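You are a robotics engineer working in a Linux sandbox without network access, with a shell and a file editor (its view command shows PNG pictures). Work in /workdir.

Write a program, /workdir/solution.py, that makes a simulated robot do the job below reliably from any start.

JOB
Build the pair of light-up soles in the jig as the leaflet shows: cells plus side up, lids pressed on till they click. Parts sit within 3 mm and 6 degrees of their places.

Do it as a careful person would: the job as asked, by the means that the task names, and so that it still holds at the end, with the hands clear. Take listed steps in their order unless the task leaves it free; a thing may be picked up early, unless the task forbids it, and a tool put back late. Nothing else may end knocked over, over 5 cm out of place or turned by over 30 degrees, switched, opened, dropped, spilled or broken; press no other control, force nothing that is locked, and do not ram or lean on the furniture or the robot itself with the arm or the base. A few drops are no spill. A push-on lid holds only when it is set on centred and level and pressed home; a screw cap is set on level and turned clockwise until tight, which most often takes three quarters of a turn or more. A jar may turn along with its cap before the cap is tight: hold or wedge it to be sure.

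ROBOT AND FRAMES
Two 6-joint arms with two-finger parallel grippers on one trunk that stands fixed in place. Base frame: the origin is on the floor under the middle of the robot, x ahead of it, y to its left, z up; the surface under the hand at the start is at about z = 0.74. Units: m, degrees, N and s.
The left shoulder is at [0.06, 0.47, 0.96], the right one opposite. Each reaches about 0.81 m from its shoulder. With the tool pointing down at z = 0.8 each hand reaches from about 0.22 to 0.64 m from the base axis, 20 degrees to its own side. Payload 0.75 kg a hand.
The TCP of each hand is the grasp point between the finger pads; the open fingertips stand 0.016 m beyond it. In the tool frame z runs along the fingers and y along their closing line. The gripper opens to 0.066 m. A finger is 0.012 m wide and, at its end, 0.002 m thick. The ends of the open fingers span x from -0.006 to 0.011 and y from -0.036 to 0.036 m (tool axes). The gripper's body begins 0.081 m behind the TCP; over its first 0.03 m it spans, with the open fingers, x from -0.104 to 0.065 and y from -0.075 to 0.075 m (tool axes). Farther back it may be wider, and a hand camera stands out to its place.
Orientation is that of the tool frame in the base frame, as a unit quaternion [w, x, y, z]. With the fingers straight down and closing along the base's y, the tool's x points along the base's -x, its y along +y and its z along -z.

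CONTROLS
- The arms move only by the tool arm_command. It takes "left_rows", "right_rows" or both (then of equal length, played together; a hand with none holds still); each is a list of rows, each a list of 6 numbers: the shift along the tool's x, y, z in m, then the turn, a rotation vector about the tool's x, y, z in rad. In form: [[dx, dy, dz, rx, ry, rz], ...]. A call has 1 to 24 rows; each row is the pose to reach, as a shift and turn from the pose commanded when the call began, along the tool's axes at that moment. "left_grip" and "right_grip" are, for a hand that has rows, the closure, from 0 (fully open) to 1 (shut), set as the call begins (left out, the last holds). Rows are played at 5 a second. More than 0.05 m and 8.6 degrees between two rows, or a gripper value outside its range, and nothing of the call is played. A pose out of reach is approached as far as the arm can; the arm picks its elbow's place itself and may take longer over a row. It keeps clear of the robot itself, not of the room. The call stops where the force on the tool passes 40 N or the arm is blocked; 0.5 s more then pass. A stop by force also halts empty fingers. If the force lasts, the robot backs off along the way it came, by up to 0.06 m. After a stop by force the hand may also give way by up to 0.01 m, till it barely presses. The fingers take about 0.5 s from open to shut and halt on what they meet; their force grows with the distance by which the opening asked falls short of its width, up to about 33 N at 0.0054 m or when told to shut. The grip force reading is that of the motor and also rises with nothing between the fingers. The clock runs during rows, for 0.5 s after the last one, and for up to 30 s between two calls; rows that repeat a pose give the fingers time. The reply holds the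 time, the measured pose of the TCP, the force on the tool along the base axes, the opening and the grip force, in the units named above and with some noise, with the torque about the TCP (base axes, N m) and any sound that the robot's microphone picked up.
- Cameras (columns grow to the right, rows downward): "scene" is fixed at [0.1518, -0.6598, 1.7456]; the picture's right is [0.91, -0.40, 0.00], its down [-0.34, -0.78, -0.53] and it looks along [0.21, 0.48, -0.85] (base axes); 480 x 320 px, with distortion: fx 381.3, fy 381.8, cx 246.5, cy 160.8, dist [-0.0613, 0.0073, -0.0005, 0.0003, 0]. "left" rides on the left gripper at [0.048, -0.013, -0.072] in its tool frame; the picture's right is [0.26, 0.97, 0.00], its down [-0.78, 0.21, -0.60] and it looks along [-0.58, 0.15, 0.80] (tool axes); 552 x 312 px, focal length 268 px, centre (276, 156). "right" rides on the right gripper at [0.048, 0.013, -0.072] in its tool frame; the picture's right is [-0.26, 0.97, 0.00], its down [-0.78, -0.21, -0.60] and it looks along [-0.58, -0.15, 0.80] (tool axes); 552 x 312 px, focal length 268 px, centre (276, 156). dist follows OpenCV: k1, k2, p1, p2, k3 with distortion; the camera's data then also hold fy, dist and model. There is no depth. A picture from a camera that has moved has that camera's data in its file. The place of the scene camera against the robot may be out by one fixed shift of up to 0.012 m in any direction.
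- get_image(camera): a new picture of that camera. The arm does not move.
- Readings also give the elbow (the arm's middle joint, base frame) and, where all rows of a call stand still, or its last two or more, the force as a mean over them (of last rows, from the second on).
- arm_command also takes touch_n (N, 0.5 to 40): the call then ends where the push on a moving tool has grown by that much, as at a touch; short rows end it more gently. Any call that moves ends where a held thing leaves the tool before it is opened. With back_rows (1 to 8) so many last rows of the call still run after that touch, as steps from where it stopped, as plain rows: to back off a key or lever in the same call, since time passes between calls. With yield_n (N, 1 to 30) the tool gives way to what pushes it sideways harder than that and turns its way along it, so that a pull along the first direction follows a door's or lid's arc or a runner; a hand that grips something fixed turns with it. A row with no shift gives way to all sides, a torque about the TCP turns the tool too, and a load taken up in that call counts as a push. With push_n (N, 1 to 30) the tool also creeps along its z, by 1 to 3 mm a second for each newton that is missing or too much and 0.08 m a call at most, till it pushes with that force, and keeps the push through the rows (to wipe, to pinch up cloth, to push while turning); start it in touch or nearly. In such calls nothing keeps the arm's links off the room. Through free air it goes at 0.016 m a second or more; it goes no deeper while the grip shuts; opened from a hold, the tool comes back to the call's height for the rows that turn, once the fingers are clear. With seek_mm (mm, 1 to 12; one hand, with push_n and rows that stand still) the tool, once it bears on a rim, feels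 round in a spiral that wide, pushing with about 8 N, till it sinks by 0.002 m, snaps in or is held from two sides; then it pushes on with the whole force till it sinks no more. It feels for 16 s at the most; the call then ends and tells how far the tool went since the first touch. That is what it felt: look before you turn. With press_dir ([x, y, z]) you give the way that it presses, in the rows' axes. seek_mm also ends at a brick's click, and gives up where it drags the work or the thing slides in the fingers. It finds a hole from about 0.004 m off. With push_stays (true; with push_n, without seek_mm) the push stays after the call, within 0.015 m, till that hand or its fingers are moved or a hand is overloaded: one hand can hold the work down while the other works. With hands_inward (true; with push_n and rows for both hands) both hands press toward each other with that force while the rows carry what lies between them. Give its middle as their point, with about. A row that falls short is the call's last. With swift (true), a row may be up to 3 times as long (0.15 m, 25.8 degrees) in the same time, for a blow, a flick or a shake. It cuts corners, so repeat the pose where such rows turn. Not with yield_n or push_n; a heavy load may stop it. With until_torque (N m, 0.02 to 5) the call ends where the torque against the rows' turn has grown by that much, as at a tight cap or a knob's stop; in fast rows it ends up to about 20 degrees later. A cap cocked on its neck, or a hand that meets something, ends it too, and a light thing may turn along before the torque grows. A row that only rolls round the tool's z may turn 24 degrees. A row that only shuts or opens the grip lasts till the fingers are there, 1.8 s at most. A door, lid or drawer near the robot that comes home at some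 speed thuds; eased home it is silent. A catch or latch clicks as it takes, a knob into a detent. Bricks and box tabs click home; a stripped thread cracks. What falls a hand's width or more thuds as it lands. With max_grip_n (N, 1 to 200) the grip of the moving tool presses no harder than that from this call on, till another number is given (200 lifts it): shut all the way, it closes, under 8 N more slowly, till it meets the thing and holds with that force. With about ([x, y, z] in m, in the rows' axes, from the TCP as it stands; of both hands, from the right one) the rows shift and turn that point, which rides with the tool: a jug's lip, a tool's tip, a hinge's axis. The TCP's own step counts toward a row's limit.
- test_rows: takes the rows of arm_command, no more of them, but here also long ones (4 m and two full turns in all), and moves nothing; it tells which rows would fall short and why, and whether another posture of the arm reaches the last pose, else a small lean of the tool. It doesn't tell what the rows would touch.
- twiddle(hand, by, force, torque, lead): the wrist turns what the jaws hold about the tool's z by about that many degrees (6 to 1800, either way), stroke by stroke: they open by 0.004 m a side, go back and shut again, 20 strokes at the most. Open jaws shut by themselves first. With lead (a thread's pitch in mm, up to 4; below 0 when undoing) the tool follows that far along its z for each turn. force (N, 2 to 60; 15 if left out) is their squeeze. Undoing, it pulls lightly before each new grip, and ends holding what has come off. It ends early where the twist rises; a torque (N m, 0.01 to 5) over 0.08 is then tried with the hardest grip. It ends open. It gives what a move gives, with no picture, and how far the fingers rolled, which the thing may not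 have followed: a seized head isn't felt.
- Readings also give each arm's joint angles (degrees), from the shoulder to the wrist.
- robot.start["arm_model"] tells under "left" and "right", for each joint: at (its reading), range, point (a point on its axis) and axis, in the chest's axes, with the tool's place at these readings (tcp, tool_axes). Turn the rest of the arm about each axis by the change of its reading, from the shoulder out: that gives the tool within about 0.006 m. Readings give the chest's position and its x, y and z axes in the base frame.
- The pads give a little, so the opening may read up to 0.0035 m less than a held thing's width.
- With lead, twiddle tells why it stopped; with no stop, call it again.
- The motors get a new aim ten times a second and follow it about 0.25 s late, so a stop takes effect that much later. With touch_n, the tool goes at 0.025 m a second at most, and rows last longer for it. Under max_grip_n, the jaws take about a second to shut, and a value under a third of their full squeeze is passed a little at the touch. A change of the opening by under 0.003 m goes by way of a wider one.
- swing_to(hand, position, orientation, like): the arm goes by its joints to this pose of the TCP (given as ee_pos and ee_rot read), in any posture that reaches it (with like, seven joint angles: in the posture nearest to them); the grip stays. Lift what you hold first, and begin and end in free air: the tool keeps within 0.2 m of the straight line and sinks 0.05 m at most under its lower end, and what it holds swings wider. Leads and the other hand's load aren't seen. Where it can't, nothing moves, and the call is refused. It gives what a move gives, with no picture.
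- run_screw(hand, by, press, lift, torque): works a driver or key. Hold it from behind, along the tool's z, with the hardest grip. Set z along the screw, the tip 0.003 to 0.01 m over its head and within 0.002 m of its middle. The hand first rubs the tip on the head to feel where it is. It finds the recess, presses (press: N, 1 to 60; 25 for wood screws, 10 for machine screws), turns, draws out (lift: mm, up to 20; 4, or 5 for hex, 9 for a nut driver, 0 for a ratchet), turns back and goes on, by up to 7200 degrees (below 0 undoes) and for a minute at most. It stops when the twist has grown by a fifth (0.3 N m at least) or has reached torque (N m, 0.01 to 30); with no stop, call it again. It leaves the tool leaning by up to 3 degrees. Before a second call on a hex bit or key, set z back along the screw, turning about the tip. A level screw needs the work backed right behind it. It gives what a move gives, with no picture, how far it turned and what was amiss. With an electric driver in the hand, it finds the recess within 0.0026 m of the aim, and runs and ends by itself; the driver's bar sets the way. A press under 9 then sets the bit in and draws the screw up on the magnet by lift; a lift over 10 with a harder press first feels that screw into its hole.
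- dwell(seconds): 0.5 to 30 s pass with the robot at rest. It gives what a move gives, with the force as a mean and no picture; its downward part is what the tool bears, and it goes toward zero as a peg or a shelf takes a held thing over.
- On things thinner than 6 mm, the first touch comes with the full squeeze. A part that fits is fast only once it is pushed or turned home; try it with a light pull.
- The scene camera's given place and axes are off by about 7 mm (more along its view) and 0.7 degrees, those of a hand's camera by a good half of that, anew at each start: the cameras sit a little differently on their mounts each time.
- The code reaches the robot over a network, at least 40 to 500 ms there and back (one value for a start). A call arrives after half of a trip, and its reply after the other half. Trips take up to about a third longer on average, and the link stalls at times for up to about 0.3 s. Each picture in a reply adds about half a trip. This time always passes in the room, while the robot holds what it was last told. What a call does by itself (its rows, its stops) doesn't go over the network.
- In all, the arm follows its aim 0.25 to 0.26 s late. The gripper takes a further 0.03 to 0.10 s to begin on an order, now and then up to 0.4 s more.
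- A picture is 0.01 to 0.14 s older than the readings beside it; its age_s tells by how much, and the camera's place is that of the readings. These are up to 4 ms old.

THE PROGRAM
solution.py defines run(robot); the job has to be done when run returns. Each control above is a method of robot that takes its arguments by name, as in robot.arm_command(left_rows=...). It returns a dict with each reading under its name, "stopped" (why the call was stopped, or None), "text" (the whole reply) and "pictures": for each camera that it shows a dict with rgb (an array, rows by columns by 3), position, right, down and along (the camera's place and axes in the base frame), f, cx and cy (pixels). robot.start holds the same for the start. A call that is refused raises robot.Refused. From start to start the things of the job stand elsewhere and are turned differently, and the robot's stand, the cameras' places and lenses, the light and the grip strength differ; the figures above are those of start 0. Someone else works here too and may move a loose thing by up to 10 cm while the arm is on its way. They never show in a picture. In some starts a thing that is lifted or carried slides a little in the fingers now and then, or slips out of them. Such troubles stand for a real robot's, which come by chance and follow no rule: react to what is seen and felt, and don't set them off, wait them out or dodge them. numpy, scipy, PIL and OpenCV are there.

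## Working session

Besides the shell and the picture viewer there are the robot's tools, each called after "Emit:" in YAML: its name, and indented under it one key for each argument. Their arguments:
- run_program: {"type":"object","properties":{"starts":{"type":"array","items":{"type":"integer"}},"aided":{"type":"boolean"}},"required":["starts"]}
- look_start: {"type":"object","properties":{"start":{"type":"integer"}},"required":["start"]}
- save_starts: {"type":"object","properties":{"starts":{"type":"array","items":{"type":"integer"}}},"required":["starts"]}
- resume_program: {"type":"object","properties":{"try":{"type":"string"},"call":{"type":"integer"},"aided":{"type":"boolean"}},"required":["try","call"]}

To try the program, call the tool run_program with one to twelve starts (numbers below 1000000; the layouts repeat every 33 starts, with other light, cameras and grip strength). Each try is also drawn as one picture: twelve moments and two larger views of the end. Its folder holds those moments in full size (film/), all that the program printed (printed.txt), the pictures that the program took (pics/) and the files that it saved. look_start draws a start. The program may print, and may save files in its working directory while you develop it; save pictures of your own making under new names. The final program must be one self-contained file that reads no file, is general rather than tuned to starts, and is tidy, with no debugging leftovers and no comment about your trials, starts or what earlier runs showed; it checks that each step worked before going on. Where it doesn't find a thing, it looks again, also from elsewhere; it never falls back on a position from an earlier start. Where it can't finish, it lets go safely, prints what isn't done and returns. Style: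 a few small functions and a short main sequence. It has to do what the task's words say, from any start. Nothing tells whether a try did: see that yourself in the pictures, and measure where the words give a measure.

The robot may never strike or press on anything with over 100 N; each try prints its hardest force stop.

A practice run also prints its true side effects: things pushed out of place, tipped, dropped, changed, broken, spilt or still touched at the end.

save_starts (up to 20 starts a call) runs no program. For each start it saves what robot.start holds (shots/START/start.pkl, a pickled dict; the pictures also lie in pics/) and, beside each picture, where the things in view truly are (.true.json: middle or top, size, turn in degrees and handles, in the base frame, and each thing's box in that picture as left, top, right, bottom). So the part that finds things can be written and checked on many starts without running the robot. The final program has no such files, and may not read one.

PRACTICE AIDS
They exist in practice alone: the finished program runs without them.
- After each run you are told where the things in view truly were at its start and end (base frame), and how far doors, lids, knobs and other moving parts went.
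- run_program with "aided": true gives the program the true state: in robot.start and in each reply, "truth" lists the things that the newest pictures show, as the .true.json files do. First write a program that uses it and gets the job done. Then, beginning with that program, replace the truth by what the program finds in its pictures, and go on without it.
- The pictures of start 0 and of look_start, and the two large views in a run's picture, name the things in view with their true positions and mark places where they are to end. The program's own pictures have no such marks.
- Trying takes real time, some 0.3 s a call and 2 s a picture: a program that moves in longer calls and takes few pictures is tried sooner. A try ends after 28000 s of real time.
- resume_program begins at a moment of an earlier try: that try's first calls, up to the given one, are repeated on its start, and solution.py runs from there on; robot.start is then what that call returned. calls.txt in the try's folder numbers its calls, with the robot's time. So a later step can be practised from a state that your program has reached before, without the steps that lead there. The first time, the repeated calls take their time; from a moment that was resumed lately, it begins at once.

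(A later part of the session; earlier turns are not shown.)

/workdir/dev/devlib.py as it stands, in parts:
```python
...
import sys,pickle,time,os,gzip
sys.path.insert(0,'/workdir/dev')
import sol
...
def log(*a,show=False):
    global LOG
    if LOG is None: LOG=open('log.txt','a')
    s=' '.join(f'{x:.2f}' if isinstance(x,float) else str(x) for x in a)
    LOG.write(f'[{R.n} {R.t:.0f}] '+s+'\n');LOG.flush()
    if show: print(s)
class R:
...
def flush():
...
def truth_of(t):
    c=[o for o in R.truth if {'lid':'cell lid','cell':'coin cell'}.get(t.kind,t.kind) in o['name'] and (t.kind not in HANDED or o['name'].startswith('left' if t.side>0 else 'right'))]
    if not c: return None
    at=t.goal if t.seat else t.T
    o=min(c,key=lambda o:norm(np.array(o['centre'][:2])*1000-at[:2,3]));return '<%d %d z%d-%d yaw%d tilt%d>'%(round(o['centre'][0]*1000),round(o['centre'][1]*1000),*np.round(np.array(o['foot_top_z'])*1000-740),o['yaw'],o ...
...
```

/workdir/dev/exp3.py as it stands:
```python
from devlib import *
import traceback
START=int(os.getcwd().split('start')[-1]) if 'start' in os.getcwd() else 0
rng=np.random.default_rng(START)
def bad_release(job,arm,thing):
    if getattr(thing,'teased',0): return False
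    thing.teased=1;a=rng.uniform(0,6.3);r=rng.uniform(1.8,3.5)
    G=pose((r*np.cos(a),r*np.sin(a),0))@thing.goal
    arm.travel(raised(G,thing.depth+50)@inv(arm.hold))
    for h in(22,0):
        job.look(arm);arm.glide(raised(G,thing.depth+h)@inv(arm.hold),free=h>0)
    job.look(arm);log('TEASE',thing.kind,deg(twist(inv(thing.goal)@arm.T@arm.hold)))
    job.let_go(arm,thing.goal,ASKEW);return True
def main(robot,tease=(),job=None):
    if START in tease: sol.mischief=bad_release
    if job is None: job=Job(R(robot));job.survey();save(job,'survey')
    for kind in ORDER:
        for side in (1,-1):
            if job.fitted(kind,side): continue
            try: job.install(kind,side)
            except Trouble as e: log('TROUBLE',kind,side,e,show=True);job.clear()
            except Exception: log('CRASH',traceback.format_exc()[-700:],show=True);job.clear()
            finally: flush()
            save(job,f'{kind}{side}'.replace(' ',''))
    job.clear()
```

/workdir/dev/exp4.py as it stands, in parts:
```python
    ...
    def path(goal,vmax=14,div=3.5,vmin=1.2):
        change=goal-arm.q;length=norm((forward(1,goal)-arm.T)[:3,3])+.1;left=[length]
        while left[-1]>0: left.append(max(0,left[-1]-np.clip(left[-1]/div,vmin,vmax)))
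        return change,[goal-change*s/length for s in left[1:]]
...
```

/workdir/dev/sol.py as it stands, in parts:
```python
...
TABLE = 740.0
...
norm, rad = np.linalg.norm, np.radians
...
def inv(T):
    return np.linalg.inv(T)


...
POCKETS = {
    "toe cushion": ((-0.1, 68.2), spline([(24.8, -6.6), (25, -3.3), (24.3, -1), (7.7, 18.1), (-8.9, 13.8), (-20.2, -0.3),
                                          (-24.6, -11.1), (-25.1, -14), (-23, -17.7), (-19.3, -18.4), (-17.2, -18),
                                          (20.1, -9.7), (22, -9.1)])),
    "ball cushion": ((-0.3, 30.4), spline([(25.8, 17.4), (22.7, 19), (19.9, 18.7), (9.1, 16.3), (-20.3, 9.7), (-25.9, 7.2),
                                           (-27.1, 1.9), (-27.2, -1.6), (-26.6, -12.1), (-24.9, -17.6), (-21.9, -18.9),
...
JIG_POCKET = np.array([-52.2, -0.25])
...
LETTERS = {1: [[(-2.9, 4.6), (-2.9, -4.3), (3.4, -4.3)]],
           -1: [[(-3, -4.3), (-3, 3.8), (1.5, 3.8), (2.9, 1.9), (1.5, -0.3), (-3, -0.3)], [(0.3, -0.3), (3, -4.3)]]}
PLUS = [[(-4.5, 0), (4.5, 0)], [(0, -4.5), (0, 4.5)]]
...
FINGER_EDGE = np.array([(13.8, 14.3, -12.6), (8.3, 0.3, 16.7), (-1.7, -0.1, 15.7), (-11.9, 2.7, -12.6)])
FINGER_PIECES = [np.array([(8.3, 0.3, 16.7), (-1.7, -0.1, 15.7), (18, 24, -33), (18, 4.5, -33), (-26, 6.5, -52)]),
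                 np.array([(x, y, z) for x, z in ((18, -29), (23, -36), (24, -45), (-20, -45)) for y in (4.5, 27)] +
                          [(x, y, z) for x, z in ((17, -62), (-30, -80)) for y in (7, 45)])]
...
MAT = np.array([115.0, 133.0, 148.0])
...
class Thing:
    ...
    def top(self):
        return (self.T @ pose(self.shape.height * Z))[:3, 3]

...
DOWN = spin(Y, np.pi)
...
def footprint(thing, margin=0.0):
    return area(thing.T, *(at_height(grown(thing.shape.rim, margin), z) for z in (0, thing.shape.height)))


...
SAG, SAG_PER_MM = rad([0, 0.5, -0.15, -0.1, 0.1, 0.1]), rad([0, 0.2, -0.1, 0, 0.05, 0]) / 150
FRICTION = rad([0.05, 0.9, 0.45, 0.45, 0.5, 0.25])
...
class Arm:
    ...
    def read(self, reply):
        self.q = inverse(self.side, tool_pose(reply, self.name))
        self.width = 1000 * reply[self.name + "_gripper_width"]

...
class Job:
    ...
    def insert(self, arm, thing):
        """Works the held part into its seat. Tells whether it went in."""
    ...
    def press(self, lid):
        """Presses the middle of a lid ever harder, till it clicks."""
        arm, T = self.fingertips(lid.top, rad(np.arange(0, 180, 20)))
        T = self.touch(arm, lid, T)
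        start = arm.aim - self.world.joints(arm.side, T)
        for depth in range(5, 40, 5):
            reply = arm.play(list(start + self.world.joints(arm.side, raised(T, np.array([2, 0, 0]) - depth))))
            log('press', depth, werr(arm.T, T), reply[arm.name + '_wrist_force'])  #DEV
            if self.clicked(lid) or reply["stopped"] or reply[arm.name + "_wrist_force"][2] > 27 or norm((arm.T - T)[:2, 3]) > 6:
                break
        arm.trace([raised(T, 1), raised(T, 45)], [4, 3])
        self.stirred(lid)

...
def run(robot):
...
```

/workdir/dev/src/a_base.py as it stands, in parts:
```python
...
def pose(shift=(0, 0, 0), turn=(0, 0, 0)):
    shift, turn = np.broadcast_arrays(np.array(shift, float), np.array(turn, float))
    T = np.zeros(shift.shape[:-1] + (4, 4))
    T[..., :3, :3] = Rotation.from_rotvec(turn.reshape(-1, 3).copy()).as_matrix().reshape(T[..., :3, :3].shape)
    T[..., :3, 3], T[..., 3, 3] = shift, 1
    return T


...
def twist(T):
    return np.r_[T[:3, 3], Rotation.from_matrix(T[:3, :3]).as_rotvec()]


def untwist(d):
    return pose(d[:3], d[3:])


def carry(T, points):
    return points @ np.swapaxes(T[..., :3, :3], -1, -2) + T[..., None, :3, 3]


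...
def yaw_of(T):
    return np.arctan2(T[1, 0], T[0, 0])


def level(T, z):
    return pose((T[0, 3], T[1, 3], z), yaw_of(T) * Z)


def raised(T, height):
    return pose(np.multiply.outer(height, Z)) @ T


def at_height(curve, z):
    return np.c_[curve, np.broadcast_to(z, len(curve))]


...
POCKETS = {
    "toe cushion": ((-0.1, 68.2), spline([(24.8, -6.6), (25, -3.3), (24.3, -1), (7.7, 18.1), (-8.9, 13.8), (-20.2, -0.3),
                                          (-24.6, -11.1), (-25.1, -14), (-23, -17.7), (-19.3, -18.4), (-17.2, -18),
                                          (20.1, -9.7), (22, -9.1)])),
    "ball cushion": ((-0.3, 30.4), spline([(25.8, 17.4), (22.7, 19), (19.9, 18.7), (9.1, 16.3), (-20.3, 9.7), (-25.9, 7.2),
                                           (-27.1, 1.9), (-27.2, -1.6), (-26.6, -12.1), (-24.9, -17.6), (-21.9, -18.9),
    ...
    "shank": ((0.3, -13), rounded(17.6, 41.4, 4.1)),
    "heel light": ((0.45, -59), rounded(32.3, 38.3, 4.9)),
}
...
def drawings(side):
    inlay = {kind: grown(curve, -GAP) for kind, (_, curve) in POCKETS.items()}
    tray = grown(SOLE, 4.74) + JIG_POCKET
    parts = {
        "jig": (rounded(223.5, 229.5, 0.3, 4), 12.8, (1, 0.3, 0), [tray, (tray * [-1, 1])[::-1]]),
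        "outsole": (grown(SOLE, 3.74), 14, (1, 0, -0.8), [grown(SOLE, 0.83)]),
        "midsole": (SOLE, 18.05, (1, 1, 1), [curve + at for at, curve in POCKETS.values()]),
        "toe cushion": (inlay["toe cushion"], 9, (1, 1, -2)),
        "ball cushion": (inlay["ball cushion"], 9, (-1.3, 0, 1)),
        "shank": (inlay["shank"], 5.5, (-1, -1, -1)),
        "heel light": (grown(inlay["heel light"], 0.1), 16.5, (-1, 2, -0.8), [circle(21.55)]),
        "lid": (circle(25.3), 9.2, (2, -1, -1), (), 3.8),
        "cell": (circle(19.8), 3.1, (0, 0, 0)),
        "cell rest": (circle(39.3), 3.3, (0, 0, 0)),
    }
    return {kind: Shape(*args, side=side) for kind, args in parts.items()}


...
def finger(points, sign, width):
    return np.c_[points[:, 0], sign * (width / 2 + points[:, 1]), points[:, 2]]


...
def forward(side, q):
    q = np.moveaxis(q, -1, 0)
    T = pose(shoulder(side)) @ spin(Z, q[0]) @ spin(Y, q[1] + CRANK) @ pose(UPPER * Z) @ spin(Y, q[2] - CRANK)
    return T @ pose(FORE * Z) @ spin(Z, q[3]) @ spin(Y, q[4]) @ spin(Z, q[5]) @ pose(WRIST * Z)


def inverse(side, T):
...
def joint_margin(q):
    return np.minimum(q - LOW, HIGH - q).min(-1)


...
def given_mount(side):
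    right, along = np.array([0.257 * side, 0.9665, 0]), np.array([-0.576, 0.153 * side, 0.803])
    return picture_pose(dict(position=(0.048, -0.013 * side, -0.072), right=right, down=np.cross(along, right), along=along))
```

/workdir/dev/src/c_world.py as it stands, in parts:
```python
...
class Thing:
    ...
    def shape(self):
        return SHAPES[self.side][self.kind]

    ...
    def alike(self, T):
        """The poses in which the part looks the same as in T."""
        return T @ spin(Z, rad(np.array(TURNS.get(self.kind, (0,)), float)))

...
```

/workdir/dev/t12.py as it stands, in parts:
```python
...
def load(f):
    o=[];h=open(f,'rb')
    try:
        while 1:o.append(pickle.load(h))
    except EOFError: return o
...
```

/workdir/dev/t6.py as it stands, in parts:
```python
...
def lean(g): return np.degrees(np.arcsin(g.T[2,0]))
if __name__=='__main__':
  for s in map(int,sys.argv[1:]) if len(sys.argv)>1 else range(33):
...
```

```bash
cd /workdir && cat > dev/fake.py <<'E'
"""Kinematic stand-in for the robot with flat-shaded pictures: only checks that code paths run."""
import sys;sys.path.insert(0,'/workdir/dev')
from devlib import *
TR=pickle.load(open('/workdir/dev/truth.pkl','rb'));JG=pickle.load(open('/workdir/dev/jigs.pkl','rb'))
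COL={'jig':(150,150,153),'outsole':(235,95,45),'midsole':(225,224,220),'toe cushion':(225,200,50),'ball cushion':(60,150,215),'shank':(50,50,52),'heel light':(50,120,75),'lid':(200,55,55),'cell':(205,205,205),'cell rest':(120,120,122)}
FLOOR={'jig':(85,85,87),'outsole':(225,90,40),'midsole':(185,185,183),'heel light':(30,70,45)}
class Refused(Exception): pass
class Fake:
    Refused=Refused
    def __init__(s,n,drop=0,seed=0):
        s.rng=np.random.default_rng(seed);s.drop=drop;s.t=0;s.things=[]
        def add(k,side,T): t=Thing(k,side);t.T=T;s.things.append(t)
        add('jig',1,pose((*JG[n],TABLE),-np.pi/2*Z))
        for o in TR[n]:
            m=o['name'];k=m.replace('left ','').replace('right ','');k={'coin cell':'cell','cell lid':'lid'}.get(k,k);T=pose((o['centre'][0]*1000,o['centre'][1]*1000,TABLE),rad(o['yaw'])*Z)
            if k=='cell': add('cell rest',1,T);T=raised(T,16)
            if 'leaf' not in k: add(k,-1 if m.startswith('right') else 1,T)
        s.cmd={1:pose((348,57,1009))@DOWN,-1:pose((368,-197,1020))@DOWN};s.q={k:inverse(k,T) for k,T in s.cmd.items()}
        s.w={1:66,-1:66};s.held={1:None,-1:None};s.start=s.reply('');s.snapped=[]
    def reply(s,text,stopped=None):
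        o=dict(text=text,stopped=stopped,time=s.t,truth=[dict(name=('left ' if t.side>0 else 'right ')+{'lid':'cell lid','cell':'coin cell'}.get(t.kind,t.kind),centre=t.top/1000,foot_top_z=[t.T[2,3]/1000,t.top[2]/1000],yaw=np.degrees(yaw_of(t.T)),tilt=0) for t in s.things])
        for k,n in((1,'left'),(-1,'right')):
            T=forward(k,s.q[k]);o[n+'_ee_pos']=T[:3,3]/1000;o[n+'_ee_rot']=np.roll(Rotation.from_matrix(T[:3,:3]).as_quat(),1);o[n+'_gripper_width']=s.w[k]/1000;o[n+'_wrist_force']=[0,0,0]
        return o
    def goals(s,t):
        for side in(1,-1):
            T=s.things[0].T@pose((*JIG_POCKET*[side,1],7.9))
            if t.kind!='outsole': T=T@pose(4.1*Z)
            if 'sole' not in t.kind: T=T@pose((*np.multiply(POCKETS.get(t.kind,POCKETS['heel light'])[0],[side,1]),{'heel light':0,'cell':9,'lid':13}.get(t.kind,12.2)))
            yield T
    def fall(s,t):
        for G in s.goals(t):
            if norm((G-t.T)[:2,3])<3.2: t.T=max(t.alike(G),key=lambda M:M[:3,0]@t.T[:3,0]);return
        t.T=level(t.T,max([TABLE]+[o.top[2] for o in s.things if o is not t and o.T[2,3]<t.T[2,3] and o.kind!='cell rest' and (footprint(o)&footprint(t,-1)).any()]))
    def arm_command(s,**a):
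        k,n=(1,'left') if 'left_rows' in a else (-1,'right');rows=np.array(a[n+'_rows'])*np.r_[[1000]*3,1,1,1];text='';assert 0<len(rows)<=24
        P=[np.eye(4)]+[untwist(r) for r in rows]
        for x,y in zip(P,P[1:]):
            d=twist(inv(x)@y)
            if norm(d[:3])>50 or norm(d[3:])>rad(8.6): raise Refused(str(d))
        if n+'_grip' in a:
            w=66*(1-a[n+'_grip']);H=forward(k,s.q[k])
            if s.held[k] and w>s.w[k]: s.fall(s.held[k][0]);s.held[k]=None
            if not s.held[k]:
                old,s.w[k]=s.w[k],w
                for t in sorted(s.things,key=lambda t:-t.top[2]) if w<1 else []:
                    p=carry(inv(H)@t.T,t.shape.points[t.shape.group!=1]);p=p[(abs(p[:,0]-3)<4)&(abs(p[:,1])<old/2+1)&(p[:,2]<17)&(p[:,2]>-10)]
                    if len(p)>1 and np.ptp(p[:,1])>2 and t.kind not in('jig','cell rest'):
                        s.w[k]=np.ptp(p[:,1])-.6;s.held[k]=(t,pose(-Y*(p[:,1].max()+p[:,1].min())/2)@inv(H)@t.T);break
        T0=s.cmd[k]
        for M in P[1:]:
            s.cmd[k]=T0@M;aim=inverse(k,s.cmd[k]);s.t+=.2
            if joint_margin(aim)<-rad(4): log('FAKE LIMIT',np.degrees(aim))
            s.q[k]=np.clip(s.q[k],aim+SAG-FRICTION,aim+SAG+FRICTION);H=forward(k,s.q[k])
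            if s.held[k]:
                t,h=s.held[k];t.T=H@h
                if t.T[2,3]>TABLE+45 and s.rng.random()<s.drop:
                    s.fall(t);s.held[k]=None;s.w[k]=0;s.cmd[k]=H;log('FAKE DROP',t.kind,t.T[:3,3]);return s.reply('the held thing left the tool','left')
            for t in s.things:
                tip=(H@[3,0,16,1])[:3]
                if t.kind=='lid' and t not in s.snapped and s.w[k]<1 and norm((tip-t.top)[:2])<6 and tip[2]<t.top[2]-3: s.snapped.append(t);text='heard: snap'
        s.t+=.5
        return s.reply(text)
    def get_image(s,camera):
        k=1 if camera=='left' else -1;Cm=forward(k,s.q[k])@given_mount(k);S=inv(Cm);im=np.empty((624,1104,3),np.uint8);im[:]=MAT
        def px(P): return np.int32((536*P[:,:2]/P[:,2:].clip(3)+[551.5,311.5]).clip(-9000,9000)*8)
        def fill(P,c,hull=False,on=None):
            if P[:,2].min()>3: cv2.fillPoly(im if on is None else on,[cv2.convexHull(px(P)) if hull else px(P)],tuple(map(float,c)),8,3)
        x,y=JG_XY=s.things[0].T[:2,3]
        fill(carry(S,np.array([(x+222,y-210,TABLE),(x+222,y+210,TABLE),(x+400,y+210,TABLE),(x+400,y-210,TABLE)])),(235,225,205))
        held=[h[0] for h in s.held.values() if h]
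        for t in sorted(s.things,key=lambda t:t.top[2]+500*(t in held)+10*(t.kind=='cell')-3*(t.kind=='midsole')):
            M=S@t.T;sh=t.shape;c=np.array(COL[t.kind]);foot=sh.foot
            for G in s.goals(t) if t.kind not in('jig','cell rest') else []:
                if norm((G-t.T)[:3,3])<.1: foot=min(sh.height,{'outsole':4.9,'midsole':9.9,'heel light':18,'cell':8,'lid':3.8}.get(t.kind,5.9))
            a,b=carry(M,at_height(sh.rim,foot)),carry(M,at_height(sh.rim,sh.height))
            if a[:,2].min()<5: continue
            for i in range(len(a)): fill(np.array([a[i-1],a[i],b[i],b[i-1]]),c*.65)
            fill(b,c)
            for h in sh.holes: fill(carry(M,at_height(h,sh.height)),np.array(FLOOR[t.kind])*(.8 if t.kind=='outsole' else 1))
            for st in PLUS if t.kind=='cell' else LETTERS[t.side] if 'cush' in t.kind else []:
                cv2.polylines(im,[px(carry(M,at_height(np.array(st,float),sh.height)))],False,(20,20,20),max(1,int(700/M[2,3])),8,3)
        for sg in(1,-1):
            for pc in FINGER_PIECES+[FINGER_EDGE]: fill(carry(inv(given_mount(k)),finger(pc,sg,s.w[k])),(25,25,25),True)
        rgb=cv2.GaussianBlur(cv2.resize(im,(552,312),interpolation=cv2.INTER_AREA),(0,0),.6)
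        return dict(text='',stopped=None,pictures={camera:dict(rgb=rgb,f=268,cx=276,cy=156,position=Cm[:3,3]/1000,right=Cm[:3,0],down=Cm[:3,1],along=Cm[:3,2])})
    def score(s): return [t.kind for t in s.things if t.kind not in('jig','cell rest') and min(norm((G-t.T)[:3,3]) for G in s.goals(t))>.1],len(s.snapped)
if __name__=='__main__':
    n=int(sys.argv[1]);d=f'/workdir/runs/fake{n}';os.system(f'rm -rf {d}');os.makedirs(d);os.chdir(d)
    f=Fake(n,float(sys.argv[2]) if len(sys.argv)>2 else 0,n);t0=time.time();sol.run(R(f));flush();print(n,'left:',f.score(),f.t,time.time()-t0)
E
(timeout 560 python3 dev/fake.py 12 & timeout 560 python3 dev/fake.py 1 0.006; wait) 2>&1 | tail -20
```

```text
12 left: ([], 2) 872.8000000000475 167.96410536766052
Not done: the right shank, as no shank is to be found.
Not done: the left cell, as no cell is to be found.
1 left: ([], 2) 1253.8000000001155 272.78493332862854
```

```bash
cd /workdir; wc -l dev/src/*.py; cat solution.py; cat dev/src/f_job.py
```

```text
  234 dev/src/a_base.py
  226 dev/src/b_see.py
  210 dev/src/c_world.py
  192 dev/src/d_plan.py
  169 dev/src/e_arm.py
  409 dev/src/f_job.py
 1440 total
import sys; sys.path.insert(0,'/workdir/dev')
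from exp3 import *
def run(robot): main(robot,tease=(4,11))


# ---------------------------------------------------------------- finding the parts

ORDER = ("outsole", "midsole", "ball cushion", "toe cushion", "shank", "heel light", "cell", "lid")
SOUGHT = ("jig", "cell rest", "outsole", "midsole", "ball cushion", "toe cushion", "shank", "heel light", "lid")
ASKEW = np.r_[3, 3, 3, rad([9, 9, 4])]
ON_REST = np.r_[1.5, 1.5, LYING[2:]]
FALLEN = np.r_[8, 8, 10, rad([12, 12, 12])]
# By how many degrees a part is tipped to go in, and the directions of the corners that may go first.
LEADS = {"outsole": (6, [270, 85]), "midsole": (6, [270, 85]), "ball cushion": (10, [60, 140, 240, 320]),
         "toe cushion": (10, [90, 220, 340]), "shank": (12, [30, 150, 210, 330]), "heel light": (8, [45, 135, 225, 315]),
         "cell": (18, np.arange(0, 360, 15)), "lid": (12, np.arange(0, 360, 15))}
SURVEY = [(310, 500), (300, 270), (290, 50), (450, 30), (470, 270), (480, 510), (650, 500), (650, 280), (620, 80)]


class Job:
    def __init__(self, robot):
        self.world = World()
        self.room = Room(self.world)
        self.arms = {side: Arm(robot, self.room, side) for side in (1, -1)}
        self.busy = None

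    @property
    def jig(self):
        return max(self.world.all("jig"), key=lambda t: t.score)

    def use(self, side):
        """Gives the bench to one arm."""
        if self.busy not in (None, self.arms[side]):
            self.busy.travel(self.busy.home)
        self.busy = self.arms[side]
        return self.busy

    def scan(self, view):
        seen = [thing for kind in SOUGHT for thing in self.world.notice(view, kind)]
        self.room.note(view)
        return seen

    def survey(self):
        for arm in sorted(self.arms.values(), key=lambda arm: -arm.side * arm.T[1, 3]):
            arm.travel(arm.home, OPEN)
        for side in (1, -1):
            arm, shots = self.use(side), []
            for x, y in SURVEY:
                T, cost = arm.viewpoint(np.array([x, y * side, TABLE]), 300)
                if cost < np.inf:
                    arm.travel(T)
                    shots.append(arm.picture())
            arm.mount, quality = fit_mount([View(p, arm.mount, OPEN) for p, _ in shots], arm.mount, OPEN)
            log('MOUNT', quality, deg(twist(inv(given_mount(side)) @ arm.mount)))  #DEV
            for shot in shots[3:] + shots[2::-1]:
                self.scan(arm.view(*shot))
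        if not self.world.all("jig"):
            raise Trouble("no jig is to be found")
        for rest in self.world.all("cell rest"):
            self.world.put(Thing("cell", 1), raised(rest.T, REST_HEIGHT), ON_REST)
        log('SURVEY', ''.join(f'{len(self.world.all(k))}' for k in SOUGHT), [truth_of(t) for t in self.world.things if 0])  #DEV

    def seat_for(self, kind, side):
        """The thing that a part goes into, and the part's pose in its frame."""
        if kind == "outsole":
            return self.jig, pose((*JIG_POCKET * [side, 1], 7.9))
        if kind in POCKETS:
            base, local = "midsole", pose((*np.multiply(POCKETS[kind][0], [side, 1]), 12.2 * (kind != "heel light")))
        else:
            base, height = {"midsole": ("outsole", 4.1), "cell": ("heel light", 9), "lid": ("heel light", 13)}[kind]
            local = pose(height * Z)
        if not self.fitted(base, side):
            raise Trouble(f"the {base} must go in first")
        return self.fitted(base, side)[0], local

    def fitted(self, kind, side):
        return [t for t in self.world.all(kind) if t.fitted and t.side == side]

    def loose(self, kind, side):
        return [t for t in self.world.all(kind) if not t.seat and (t.side == side or kind not in HANDED)]

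    def viewer(self, point):
        """Gives the bench to the arm that sees a point best."""
        return self.use(min(self.arms, key=lambda s: self.arms[s].viewpoint(point, 200)[1] + (self.arms[s] is not self.busy)))

    def look(self, arm):
        """A picture, which is also tied to the jig and to what lies in it."""
        view = arm.look()
        covered = [t.seat for t in self.world.all("midsole") if t is not arm.load]
        for thing in self.world.things:
            if thing is self.jig or thing.fitted and thing.shape.holes and thing not in covered:
                self.world.observe(view, thing, enough=0.12)
        return view

    def triangulate(self, thing, starts, doubt):
        """Finds from three sides how a part lies near one of these poses, the first being the likeliest."""
        self.world.put(thing, starts[0], doubt)
        arm, views = self.viewer(thing.top), []
        for _ in range(3):
            T, cost = arm.viewpoint(thing.top, 135 + thing.shape.radius, 0.55, views)
            if cost < np.inf:
                arm.travel(T, OPEN)
                views.append(self.look(arm))
        fits = []
        for T in starts if views else []:
            looks = [(view, view.camera, self.world.hidden(view, thing, T)) for view in views]
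            d, _, share, count = fit(looks, thing.shape, T, np.diag(doubt ** 2), None, IN_SEAT, np.geomspace(2.5 * doubt[2], 2, 5))
            fits.append((share * (count > 0.5 * len(thing.shape.rim)) - 0.04 * bool(fits), T @ untwist(d)))
        share, T = max(fits, key=lambda f: f[0], default=(0, starts[0]))
        note('inspect', thing.kind, thing.side, starts, [(v.n, v.camera, v.arm.mount, v.arm.width) for v in views], thing.seat and thing.goal, truth_of(thing))  #DEV
        log('inspect', thing.kind, np.array([f[0] * 10 for f in fits]), deg(twist(inv(starts[0]) @ T)), 'proud', thing.seat and thing.proud(T), truth_of(thing))  #DEV
        self.world.put(thing, T, ASKEW / 2)
        if thing.kind == "cell": log('PLUS', np.array([10 * max(mark_match(v, inv(v.camera) @ M, thing.shape, PLUS) for M in thing.alike(T)[:9]) for v in views]))  #DEV
        return share > 0.6

    def fallen(self, view, kind):
        """Enters a part that lies unknown on the work. Tells whether there is one."""
        for _, side, T in list(self.world.sightings(view, kind, TABLE + 20, FALLEN)):
            thing = Thing(kind, side)
            thing.askew, radius = True, thing.shape.radius
            on_work = cv2.pointPolygonTest(np.float32(self.jig.shape.rim), (inv(self.jig.T) @ T)[:2, 3], True) > -radius
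            if on_work and all(norm((t.T - T)[:2, 3]) > 10 for t in self.world.all(kind)):
                if self.triangulate(thing, [T], FALLEN / 2):
                    return True
                self.world.things.remove(thing)
        return False

    def cells(self, view):
        """Enters the cells that a picture shows on the rests or on the mat, and returns them."""
        seen = self.world.notice(view, "cell")
        for rest in self.world.all("cell rest"):
            T, share, count = self.world.trial(view, SHAPES[1]["cell"], raised(rest.T, REST_HEIGHT), ON_REST)
            if share > 0.6 and count > 25 and all(norm((t.T - T)[:2, 3]) > 15 for t in self.world.all("cell")):
                seen.append(Thing("cell", 1))
                self.world.put(seen[-1], T, ON_REST)
        return seen

    def search(self, kind, side, near):
        """Looks for a part, from the place where it was last known outward."""
        spots = sorted(([x, y * s, TABLE] for x, y in SURVEY for s in (1, -1)), key=lambda p: norm(p - near))
        views = []
        for point in np.array([near, near, self.jig.top, self.jig.top] + spots + [near] * 2):
            arm = self.viewer(point)
            T, cost = arm.viewpoint(point, 280, 0, views[-1:])
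            if cost < np.inf:
                arm.travel(T, OPEN)
                views.append(self.look(arm))
                seen = set(self.scan(views[-1]) + (self.cells(views[-1]) if kind == "cell" else [])) & set(self.loose(kind, side))
                if seen or self.fallen(views[-1], kind) and self.loose(kind, side):
                    return
        raise Trouble(f"no {kind} is to be found")

    # ------------------------------------------------------------ carrying the parts

    def pick(self, arm, thing, grasp):
        """Takes hold of a part and lifts it."""
        def above(height):
            return raised(thing.T @ grasp.T, height)

        def sight():
            view, planned, side = self.look(arm), thing.T, thing.side
            if "cushion" in thing.kind and not thing.askew:
                self.world.notice(view, thing.kind)
            change = twist(inv(planned) @ thing.T)
            if thing.side != side or norm(change[:3]) > 15 or norm(change[3:]) > 0.3 or not self.world.observe(view, thing):
                raise Lost

        arm.travel(above(60), grasp.opening)
        sight()
        arm.glide(above(28))
        allowance = np.zeros(3)
        for tries in range(6):
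            sight()
            arm.glide(pose(allowance) @ above(0), free=False)
            miss = ((arm.T - above(0)) @ [3, 0, 16, 1])[:3]
            log('miss', miss @ arm.T[:3, :3], miss[2])  #DEV
            if abs(miss[2]) < (1 + tries / 5) * min(1.3, DEPTHS[thing.kind] / 2.5) and abs(miss @ arm.T[:3, 0]) < 2.5:
                break
            allowance -= 0.6 * np.clip(miss, -6, [6, 6, 3 - 2.5 * (miss[2] > DEPTHS[thing.kind] - 1 > 3)])
            self.world.loosen(thing, 1)
            arm.rise(26)
        arm.grip(0)
        self.world.loosen(thing, 2)
        view = self.look(arm)
        log('width', arm.width, grasp.width, truth_of(thing))  #DEV
        if abs(arm.width - grasp.width) > 2 + grasp.width / 10 or not self.world.observe(view, thing):
            arm.grip(grasp.opening)
            raise Lost
        arm.load, thing.askew = thing, False
        arm.hold = arm.grasped = inv(view.hand) @ thing.T
        arm.rise(55)
        arm.look()

    def let_go(self, arm, T, doubt):
        thing, arm.load = arm.load, None
        arm.grip(arm.width + 8)
        self.world.put(thing, T, doubt)
        arm.rise(55)

    def set_down(self, arm, spot):
        arm.travel(raised(spot, 55) @ inv(arm.hold))
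        for height in (22, -1):
            self.look(arm)
            arm.glide(raised(spot, height) @ inv(arm.hold), free=height > 0)
        self.let_go(arm, level(arm.T @ arm.hold, spot[2, 3]), np.r_[2, 2, LYING[2:5], 0.06])

    def room_to_sink(self, arm, thing):
        """The height above home at which the fingertips come to bear on the seat."""
        return max(0, thing.seat.top[2] - carry(thing.goal @ inv(arm.hold), skin(arm.width))[:, 2].min())

    def hook_in(self, arm, thing, attempt):
        """Dips a corner of the held part into the seat, draws it against the walls and lays the part level."""
        tilt, angles = LEADS[thing.kind]
        depth, heights = thing.depth, self.room.heights(thing)

        def tilted(way, share, shift, height):
            rim = at_height(thing.shape.rim * (0.8 if thing.kind == "lid" else 1), 0)
            corner = rim[np.argmax(rim @ way)]
            tip = pose(corner + shift * way + height * Z) @ spin(np.cross(Z, way), rad(tilt * share)) @ pose(-corner)
            return thing.goal @ tip @ inv(arm.hold)

        def cost(way):
            T = tilted(way, 1, 0, depth)
            fingers = carry(T, skin(arm.width))[:, 2].min() - thing.seat.top[2]
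            reach = norm(carry(T, 16 * Z[None]) - thing.goal[:3, :3] @ way * thing.shape.radius - thing.goal[:3, 3])
            return strain(self.world, arm.side, heights, T[None], arm.width, 20)[0] + max(0, 4 - fingers) / 2 + reach / 80

        ways = sorted((np.array([np.cos(a) * thing.side, np.sin(a), 0]) for a in rad(angles)), key=cost)
        way = ways[attempt % 2] if cost(ways[1]) < cost(ways[0]) + 1 else ways[0]
        arm.travel(tilted(way, 1, -3, depth + 50))
        self.look(arm)
        arm.glide(tilted(way, 1, -3, depth + 20))
        self.look(arm)
        arm.glide(tilted(way, 1, -3, depth - 4.5), free=False)
        log('hook', way, deg(twist(inv(thing.goal) @ arm.T @ arm.hold)), werr(arm.T, tilted(way, 1, -3, depth - 4.5)))  #DEV
        poses, low = [tilted(way, 1, 2 if thing.kind == "cell" else 3, depth - 5.5)], min(depth - 4.5, self.room_to_sink(arm, thing))
        if thing.kind != "cell":
            poses += [tilted(way, 0, 2, depth - 6), tilted(way, 0, 0.5, low - 3)]
        arm.trace(poses + [raised(poses[-1], -0.5)], [5, 8, 4, 2])
        self.stirred(thing)

    def insert(self, arm, thing):
        """Works the held part into its seat. Tells whether it went in."""
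        for attempt in range(3):
            self.hook_in(arm, thing, attempt)
            if self.clicked(thing):
                return True
            self.look(arm)
            T, sunk = arm.T @ arm.hold, np.clip((thing.depth - self.room_to_sink(arm, thing)) / 3, 0.8, 3)
            ok = thing.astray(T) < 2.2 + 0.8 * ("sole" in thing.kind) and (thing.kind == "cell" or thing.proud(T) < thing.depth - sunk)
            log('TRIAL', thing.kind, 'OK' if ok else 'no', 'proud %.1f depth %.1f lift %.1f' % (thing.proud(T), thing.depth, self.room_to_sink(arm, thing)), deg(twist(inv(thing.goal) @ T)), truth_of(thing))  #DEV
            if ok:
                return True
            arm.rise(thing.depth + 45)
        return False

    def carry_on(self, thing, seat, local):
        """Takes a part along the next leg of its way: to a stop on the mat, or into its seat."""
        self.room.settle(self.jig)
        leg, origin, askew = route(self.room, thing, seat.T @ local), thing.T, thing.askew
        log('LEG', thing.kind, thing.side, leg.side, leg.last, leg.grasp.width, np.degrees(np.arcsin(leg.grasp.T[2, 0])), leg.target[:3, 3])  #DEV
        arm = self.use(leg.side)
        self.pick(arm, thing, leg.grasp)
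        if not leg.last:
            return self.set_down(arm, leg.target)
        thing.seat, thing.local = seat, local @ spin(Z, yaw_of(inv(seat.T @ local) @ leg.target))
        if mischief(self, arm, thing): return  #DEV
        if self.insert(arm, thing) or askew or origin[2, 3] > TABLE + 5:
            return self.let_go(arm, thing.goal, ASKEW)
        thing.seat = None
        thing.tried.append(leg)
        self.set_down(arm, origin)

    # ------------------------------------------------------------ seeing a part home

    def stirred(self, thing):
        for t in thing.stack()[1:-1]:
            self.world.loosen(t, 0.5)

    def clicked(self, thing):
        return thing.kind == "lid" and self.world.clicks > sum(t.fitted for t in self.world.all("lid"))

    def inspect(self, thing):
        """Finds how a part lies at its seat: home, on top, or with one side on the rim."""
        rim, starts = at_height(thing.shape.rim, 0), [pose(), pose(thing.depth * Z)]
        for way in at_height(circle(4) / 2, 0):
            low, length = rim[np.argmin(rim @ way)], np.ptp(rim @ way)
            starts.append(pose(low + 2 * way) @ spin(np.cross(way, Z), min(thing.depth / length, 0.4)) @ pose(-low))
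        if not self.triangulate(thing, thing.goal @ np.array(starts), ASKEW * 0.6):
            raise Lost

    def fingertips(self, point, angles):
        """The handiest arm and pose for touching a point with the shut fingers."""
        poses, leans = hands_at(point, angles)
        heights = self.room.heights()
        costs = {side: leans + strain(self.world, side, heights, poses, 0, 30) + 0.4 * (arm is not self.busy)
                 for side, arm in self.arms.items()}
        side = min(costs, key=lambda s: costs[s].min())
        if costs[side].min() == np.inf:
            raise Trouble("a place is out of reach")
        return self.use(side), poses[costs[side].argmin()]

    def touch(self, arm, thing, T):
        """Brings the shut fingers down to a pose that is given against a thing's seat."""
        local = inv(thing.goal) @ T
        arm.travel(raised(T, 55), 0)
        for height in (24, 0):
            self.look(arm)
            arm.glide(raised(thing.goal @ local, height), free=height > 0)
        return thing.goal @ local

    def nudge(self, thing):
        """Pushes the side of a part that rides on the rim of its seat inward."""
        outline = carry(inv(thing.goal) @ thing.T, at_height(thing.shape.rim, 0))
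        outward = normals(thing.shape.rim)
        over = np.sum((outline[:, :2] - thing.shape.rim) * outward, 1)
        i = np.argmax(gaussian_filter1d(over + 0.5 * outline[:, 2], 2, mode="wrap"))
        way = thing.goal[:3, :2] @ outward[i]
        edge = carry(thing.T, at_height(thing.shape.rim[i:i + 1], thing.shape.height))[0]
        floor = max(t.top[2] for t in thing.stack()[1:])
        arm, T = self.fingertips(np.r_[edge[:2], floor + 0.5], np.arctan2(way[1], way[0]) + rad([-30, 0, 30]))
        body = carry(T, np.linspace(skin(0), np.roll(skin(0), -4, 0), 8)[:, np.r_[0:4, 12:16]].reshape(-1, 3))
        front = np.max((edge - body[body[:, 2] < edge[2] + 1]) @ way, initial=2)
        T = self.touch(arm, thing, pose((front + 3.5) * way) @ T)
        end = pose(-(6 + np.clip(over[i], 1, 5)) * way) @ T
        arm.trace([end, pose(-0.5 * way) @ end, raised(pose(4 * way) @ end, 4)], [8, 2, 3])
        log('NUDGE', thing.kind, way, over[i], front)  #DEV
        arm.rise(45)
        self.stirred(thing)

    def press(self, lid):
        """Presses the middle of a lid ever harder, till it clicks."""
        arm, T = self.fingertips(lid.top, rad(np.arange(0, 180, 20)))
        T = self.touch(arm, lid, T)
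        start = arm.aim - self.world.joints(arm.side, T)
        for depth in range(5, 40, 5):
            reply = arm.play(list(start + self.world.joints(arm.side, raised(T, np.array([2, 0, 0]) - depth))))
            log('press', depth, werr(arm.T, T), reply[arm.name + '_wrist_force'])  #DEV
            if self.clicked(lid) or reply["stopped"] or reply[arm.name + "_wrist_force"][2] > 27 or norm((arm.T - T)[:2, 3]) > 6:
                break
        arm.trace([raised(T, 1), raised(T, 45)], [4, 3])
        self.stirred(lid)

    def settle(self, thing):
        """Checks a part that was let go at its seat and helps it home. Tells whether it is."""
        for attempt in range(6):
            if not self.clicked(thing):
                self.inspect(thing)
            astray = thing.astray(thing.T)
            if thing.kind == "lid" and not self.clicked(thing) and astray < 2 and attempt % 2 == 0:
                self.press(thing)
            elif self.clicked(thing) or thing.kind != "lid" and thing.proud(thing.T) < min(thing.depth / 2, 3) and astray < 2.5:
                self.world.put(thing, level(thing.T, thing.goal[2, 3]), np.r_[0.6, 0.6, LYING[2:5], 0.6 / thing.shape.radius])
                thing.fitted = True
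                return True
            elif astray > 7 or attempt == 5:
                break
            else:
                self.nudge(thing)
        thing.seat, thing.askew = None, True
        return False

    def install(self, kind, side):
        """Brings one part home, whatever becomes of it on the way."""
        seat, local = self.seat_for(kind, side)
        thing, near = None, self.jig.top
        for _ in range(12):
            if thing is None:
                if not self.loose(kind, side):
                    self.search(kind, side, near)
                thing = max(self.loose(kind, side), key=lambda t: (t.askew, t.T[1, 3] * side))
                thing.side = side
            try:
                self.carry_on(thing, seat, local)
                if thing.seat and self.settle(thing):
                    return
            except Lost:
                log('LOST', kind, truth_of(thing))  #DEV
                near = np.r_[(self.busy.T if self.busy.load else thing.T)[:2, 3], TABLE]
                self.world.things.remove(thing)
                thing = self.busy.load = None
                self.search(kind, side, near)
        raise Trouble(f"the {kind} won't go in")

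    def clear(self):
        """Puts down what a hand still holds and takes the hands away from the work."""
        for arm in sorted(self.arms.values(), key=lambda arm: arm is not self.busy):
            with suppress(Trouble, Lost, arm.robot.Refused):
                if arm.load:
                    spots, arm.load.seat = self.room.free_spots(arm.load), None
                    costs = strain(self.world, arm.side, self.room.heights(arm.load), spots @ inv(arm.hold), arm.width + 8)
                    self.set_down(arm, spots[costs.argmin()])
            with suppress(Trouble, arm.robot.Refused):
                arm.load = None
                arm.travel(arm.home, OPEN)


def run(robot):
    job = Job(robot)
    try:
        job.survey()
    except (Trouble, robot.Refused) as trouble:
        print(f"Nothing is done: {trouble}.")
        return job.clear()
    for kind in ORDER:
        for side, name in ((1, "left"), (-1, "right")):
            try:
                job.install(kind, side)
            except (Trouble, robot.Refused) as trouble:
                print(f"Not done: the {name} {kind}, as {trouble}.")
                job.clear()
    job.clear()
```

```bash
cd /workdir; cat dev/src/e_arm.py; cat dev/exp3.py
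```

```text
# ---------------------------------------------------------------- moving an arm

# A joint comes to rest this far past its command under the arm's weight, and this far short of it by friction.
SAG, SAG_PER_MM = rad([0, 0.5, -0.15, -0.1, 0.1, 0.1]), rad([0, 0.2, -0.1, 0, 0.05, 0]) / 150
FRICTION = rad([0.05, 0.9, 0.45, 0.45, 0.5, 0.25])
CRUISE = TABLE + 70
SLIP = np.r_[0.3, 0.2, 0.3, rad([0.8, 1.5, 0.5])]
log = note = print; mischief = lambda *a: False  #DEV


def between(q0, q1, step):
    """Even steps of the joints, none of which takes the hand farther than a row may."""
    T = forward(1, np.linspace(q0, q1, 13))
    moves = np.array([twist(inv(a) @ b) for a, b in zip(T, T[1:])])
    count = 12 * max(norm(moves[:, :3], axis=1).max() / step, norm(moves[:, 3:], axis=1).max() / 0.13)
    return list(np.linspace(q0, q1, int(count) + 2)[1:])


class Arm:
    def __init__(self, robot, room, side):
        self.robot, self.room, self.world, self.side = robot, room, room.world, side
        self.name = "left" if side > 0 else "right"
        self.mount, self.load, self.hold, self.grasped = given_mount(side), None, None, None
        self.read(robot.start)
        self.aim, self.bias = self.q, np.zeros(6)
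        self.home = pose((320, 470 * side, 930)) @ DOWN

    def read(self, reply):
        self.q = inverse(self.side, tool_pose(reply, self.name))
        self.width = 1000 * reply[self.name + "_gripper_width"]

    @property
    def T(self):
        return self.world.hand(self.side, self.q)

    def hear(self, reply):
        heard = [line for line in reply["text"].splitlines() if line.startswith("heard")]
        self.world.clicks += sum(("snap" in line or "click" in line) - ("pop" in line) for line in heard)
        return reply

    def lead(self, start, goal):
        """What to add to the joints' command so that they come to rest at the goal."""
        reach = norm((forward(self.side, goal)[:3, 3] - shoulder(self.side))[:2])
        return FRICTION * np.tanh((goal - start) / rad(0.3)) - SAG - SAG_PER_MM * max(reach - 450, -100) + self.bias

    def play(self, stops, width=None, **options):
        """Sends the joints through these stops, the fingers going to `width` first. Returns the last reply."""
        path = [q for a, b in zip([self.aim] + stops, stops) for q in between(a, b, 32 if self.load else 46)]
        if width is not None:
            options[self.name + "_grip"] = float(1 - np.clip(width / OPEN, 0, 1))
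        while path:
            rows = np.array([twist(T) for T in inv(forward(self.side, self.aim)) @ forward(self.side, np.array(path[:24]))])
            count = np.argmax(np.r_[norm(rows[:, 3:], axis=1), 9] > 1.6)
            options[self.name + "_rows"] = (rows[:count] * np.r_[[0.001] * 3, 1, 1, 1]).tolist()
            reply = self.hear(self.robot.arm_command(**options))
            self.read(reply)
            self.aim, path = path[count - 1], path[count:]
            if reply["stopped"] or "short" in reply["text"]:
                self.aim = self.q
                if self.load and "left the tool" in reply["text"]:
                    raise Lost
                break
        return reply

    def grip(self, width):
        self.play([self.aim] * 3, width)

    def glide(self, T, free=True):
        """Goes down to a pose at a steady pace. In free air it learns the joints' lag."""
        goal, length = self.world.joints(self.side, T), norm(T[:3, 3] - self.T[:3, 3])
        stops = np.linspace(self.q, goal, int(length / 5) + 2)[1:] + self.lead(self.q, goal)
        change = goal - self.q  #DEV
        self.play(list(stops) + [stops[-1]] * 2)
        note('glide', self.side, free, goal, change, self.aim, self.q, self.load and self.load.kind)  #DEV
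        if free and norm(T[:3, 3] - self.T[:3, 3]) < 12:
            self.bias = np.clip(self.bias + (0.5 if length > 20 else 0.2) * (goal - self.q), -rad(1.2), rad(1.2))

    def trace(self, poses, rows):
        """Goes through poses in so many rows each."""
        stops = [self.q] + [self.world.joints(self.side, T) for T in poses]
        return self.play([q + self.lead(a, b) for a, b, n in zip(stops, stops[1:], rows)
                          for q in np.linspace(a, b, n + 1)[1:]])

    def rise(self, height):
        """Goes straight up, the first bit slowly."""
        goals = self.world.joints(self.side, raised(self.T, np.minimum([2, 6, 14, 30, height, height], height)))
        self.play(list(goals + self.lead(self.q, goals[-1])))

    def lowest(self):
        """Points of the fingers and their load, in the hand's frame."""
        return np.vstack([skin(self.width)] + ([carry(self.hold, self.load.shape.hull)] if self.load else []))

    def travel(self, T, width=None):
        """Goes to a pose in free air, over everything that is known."""
        heights, points = self.room.heights(self.load)[1], self.lowest()
        climb = CRUISE - 10 - carry(self.T, points)[:, 2].min()
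        if climb > 8:
            self.rise(climb + 10)
        ends = np.array([self.T, T])
        above = [list(self.world.joints(self.side, raised(ends, height))) for height in (40, 90)]
        inward = [self.world.joints(self.side, pose((x - 1) * (ends[:, :3, 3] - shoulder(self.side)) * [1, 1, 0] + 60 * Z) @ ends)
                  for x in (0.85, 0.6)]
        goal, home = self.world.joints(self.side, np.array([T, self.home]))

        def room_along(stops):
            path = np.array([q for a, b in zip([self.q] + stops, stops) for q in between(a, b, 25)])
            hands = self.world.hand(self.side, path)
            room = np.minimum(clearance(heights, hands, points), clearance(heights, hands, BODY))
            return min(room[:-1].min(initial=22), 22) - 100 * (joint_margin(path).min() < -0.02)

        ways = [[]] + above + [list(way) for way in inward] + [[above[0][0], home, above[0][1]]]
        stops = max((way + [goal] for way in ways), key=room_along)
        stops[-1] = goal + self.lead(([self.q] + stops)[-2], goal)
        self.play(stops + stops[-1:], width)
        if norm(self.T[:3, 3] - T[:3, 3]) > 40:
            raise Trouble(f"the {self.name} arm can't get where it must")

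    def picture(self):
        picture = self.hear(self.robot.get_image(camera=self.name))["pictures"][self.name]
        self.q = inverse(self.side, picture_pose(picture) @ inv(given_mount(self.side)))
        return picture, self.q

    def view(self, picture, q):
        view = View(picture, self.mount, self.width)
        self.world.begin(view, self, q)
        return view

    def look(self):
        view = self.view(*self.picture())
        if self.load and not self.follow(view):
            raise Lost
        return view

    def follow(self, view):
        """Finds how the load sits in the fingers now. A slip is believed only if it fits clearly better."""
        about, fits = adjoint(inv(self.grasped) @ pose(13 * Z)), []
        for scale, doubt, reaches in ((1, 0, (4, 2.5, 2)), (5, 0.12, (7, 4, 2.5, 2)), (12, 0.18, (16, 11, 7, 4, 2.5, 2))):
            spread = about @ np.diag((scale * SLIP) ** 2) @ about.T
            d, _, share, _ = fit([(view, self.mount, view.fingers)], self.load.shape, self.grasped, spread, None, IN_AIR, reaches)
            fits.append((share - doubt, scale, d))
        share, scale, d = max(fits, key=lambda f: f[0])
        log('follow', scale, np.array([100 * f[0] for f in fits]), deg(inv(about) @ d))  #DEV
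        note('follow', self.load.kind, self.load.side, self.mount, self.width, self.grasped, view.hand, truth_of(self.load))  #DEV
        if share < 0.4:
            return False
        self.hold = self.grasped @ untwist(d)
        if scale > 1:
            self.grasped = self.hold
        return True

    def viewpoint(self, point, distance, slant=0.0, others=()):
        """The handiest pose that shows a point at about this slant, from another side than the other views do.

        Returns it with its cost.
        """
        heading = np.arctan2(*(point - shoulder(self.side))[1::-1])
        aside, lean, roll = rad(np.mgrid[-30:31:30, -24:49:12, 0:360:30].reshape(3, -1))
        turns = spin(Z, heading + aside) @ spin(Y, -lean) @ DOWN @ spin(Z, roll)
        aimed = self.mount[:3] @ np.r_[0, -0.15 * distance, distance, 1]
        T = pose(point - turns[:, :3, :3] @ aimed) @ turns
        sight = (point - (T @ self.mount)[:, :3, 3])[:, :2] / distance
        costs = strain(self.world, self.side, self.room.heights(), T, OPEN, -35)
        costs += (3 + 20 * slant) * (norm(sight, axis=1) - slant) ** 2
        costs += 0.25 * norm(self.world.joints(self.side, T) - self.q, axis=1)
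        for view in others:
            costs += 3 * np.exp(-(norm(sight - (point - view.camera[:3, 3])[:2] / distance, axis=1) / 0.6) ** 2)
        return T[costs.argmin()], costs.min()
from devlib import *
import traceback
START=int(os.getcwd().split('start')[-1]) if 'start' in os.getcwd() else 0
rng=np.random.default_rng(START)
def bad_release(job,arm,thing):
    if getattr(thing,'teased',0): return False
    thing.teased=1;a=rng.uniform(0,6.3);r=rng.uniform(1.8,3.5)
    G=pose((r*np.cos(a),r*np.sin(a),0))@thing.goal
    arm.travel(raised(G,thing.depth+50)@inv(arm.hold))
    for h in(22,0):
        job.look(arm);arm.glide(raised(G,thing.depth+h)@inv(arm.hold),free=h>0)
    job.look(arm);log('TEASE',thing.kind,deg(twist(inv(thing.goal)@arm.T@arm.hold)))
    job.let_go(arm,thing.goal,ASKEW);return True
def main(robot,tease=(),job=None):
    if START in tease: sol.mischief=bad_release
    if job is None: job=Job(R(robot));job.survey();save(job,'survey')
    for kind in ORDER:
        for side in (1,-1):
            if job.fitted(kind,side): continue
            try: job.install(kind,side)
            except Trouble as e: log('TROUBLE',kind,side,e,show=True);job.clear()
            except Exception: log('CRASH',traceback.format_exc()[-700:],show=True);job.clear()
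            finally: flush()
            save(job,f'{kind}{side}'.replace(' ',''))
    job.clear()
```

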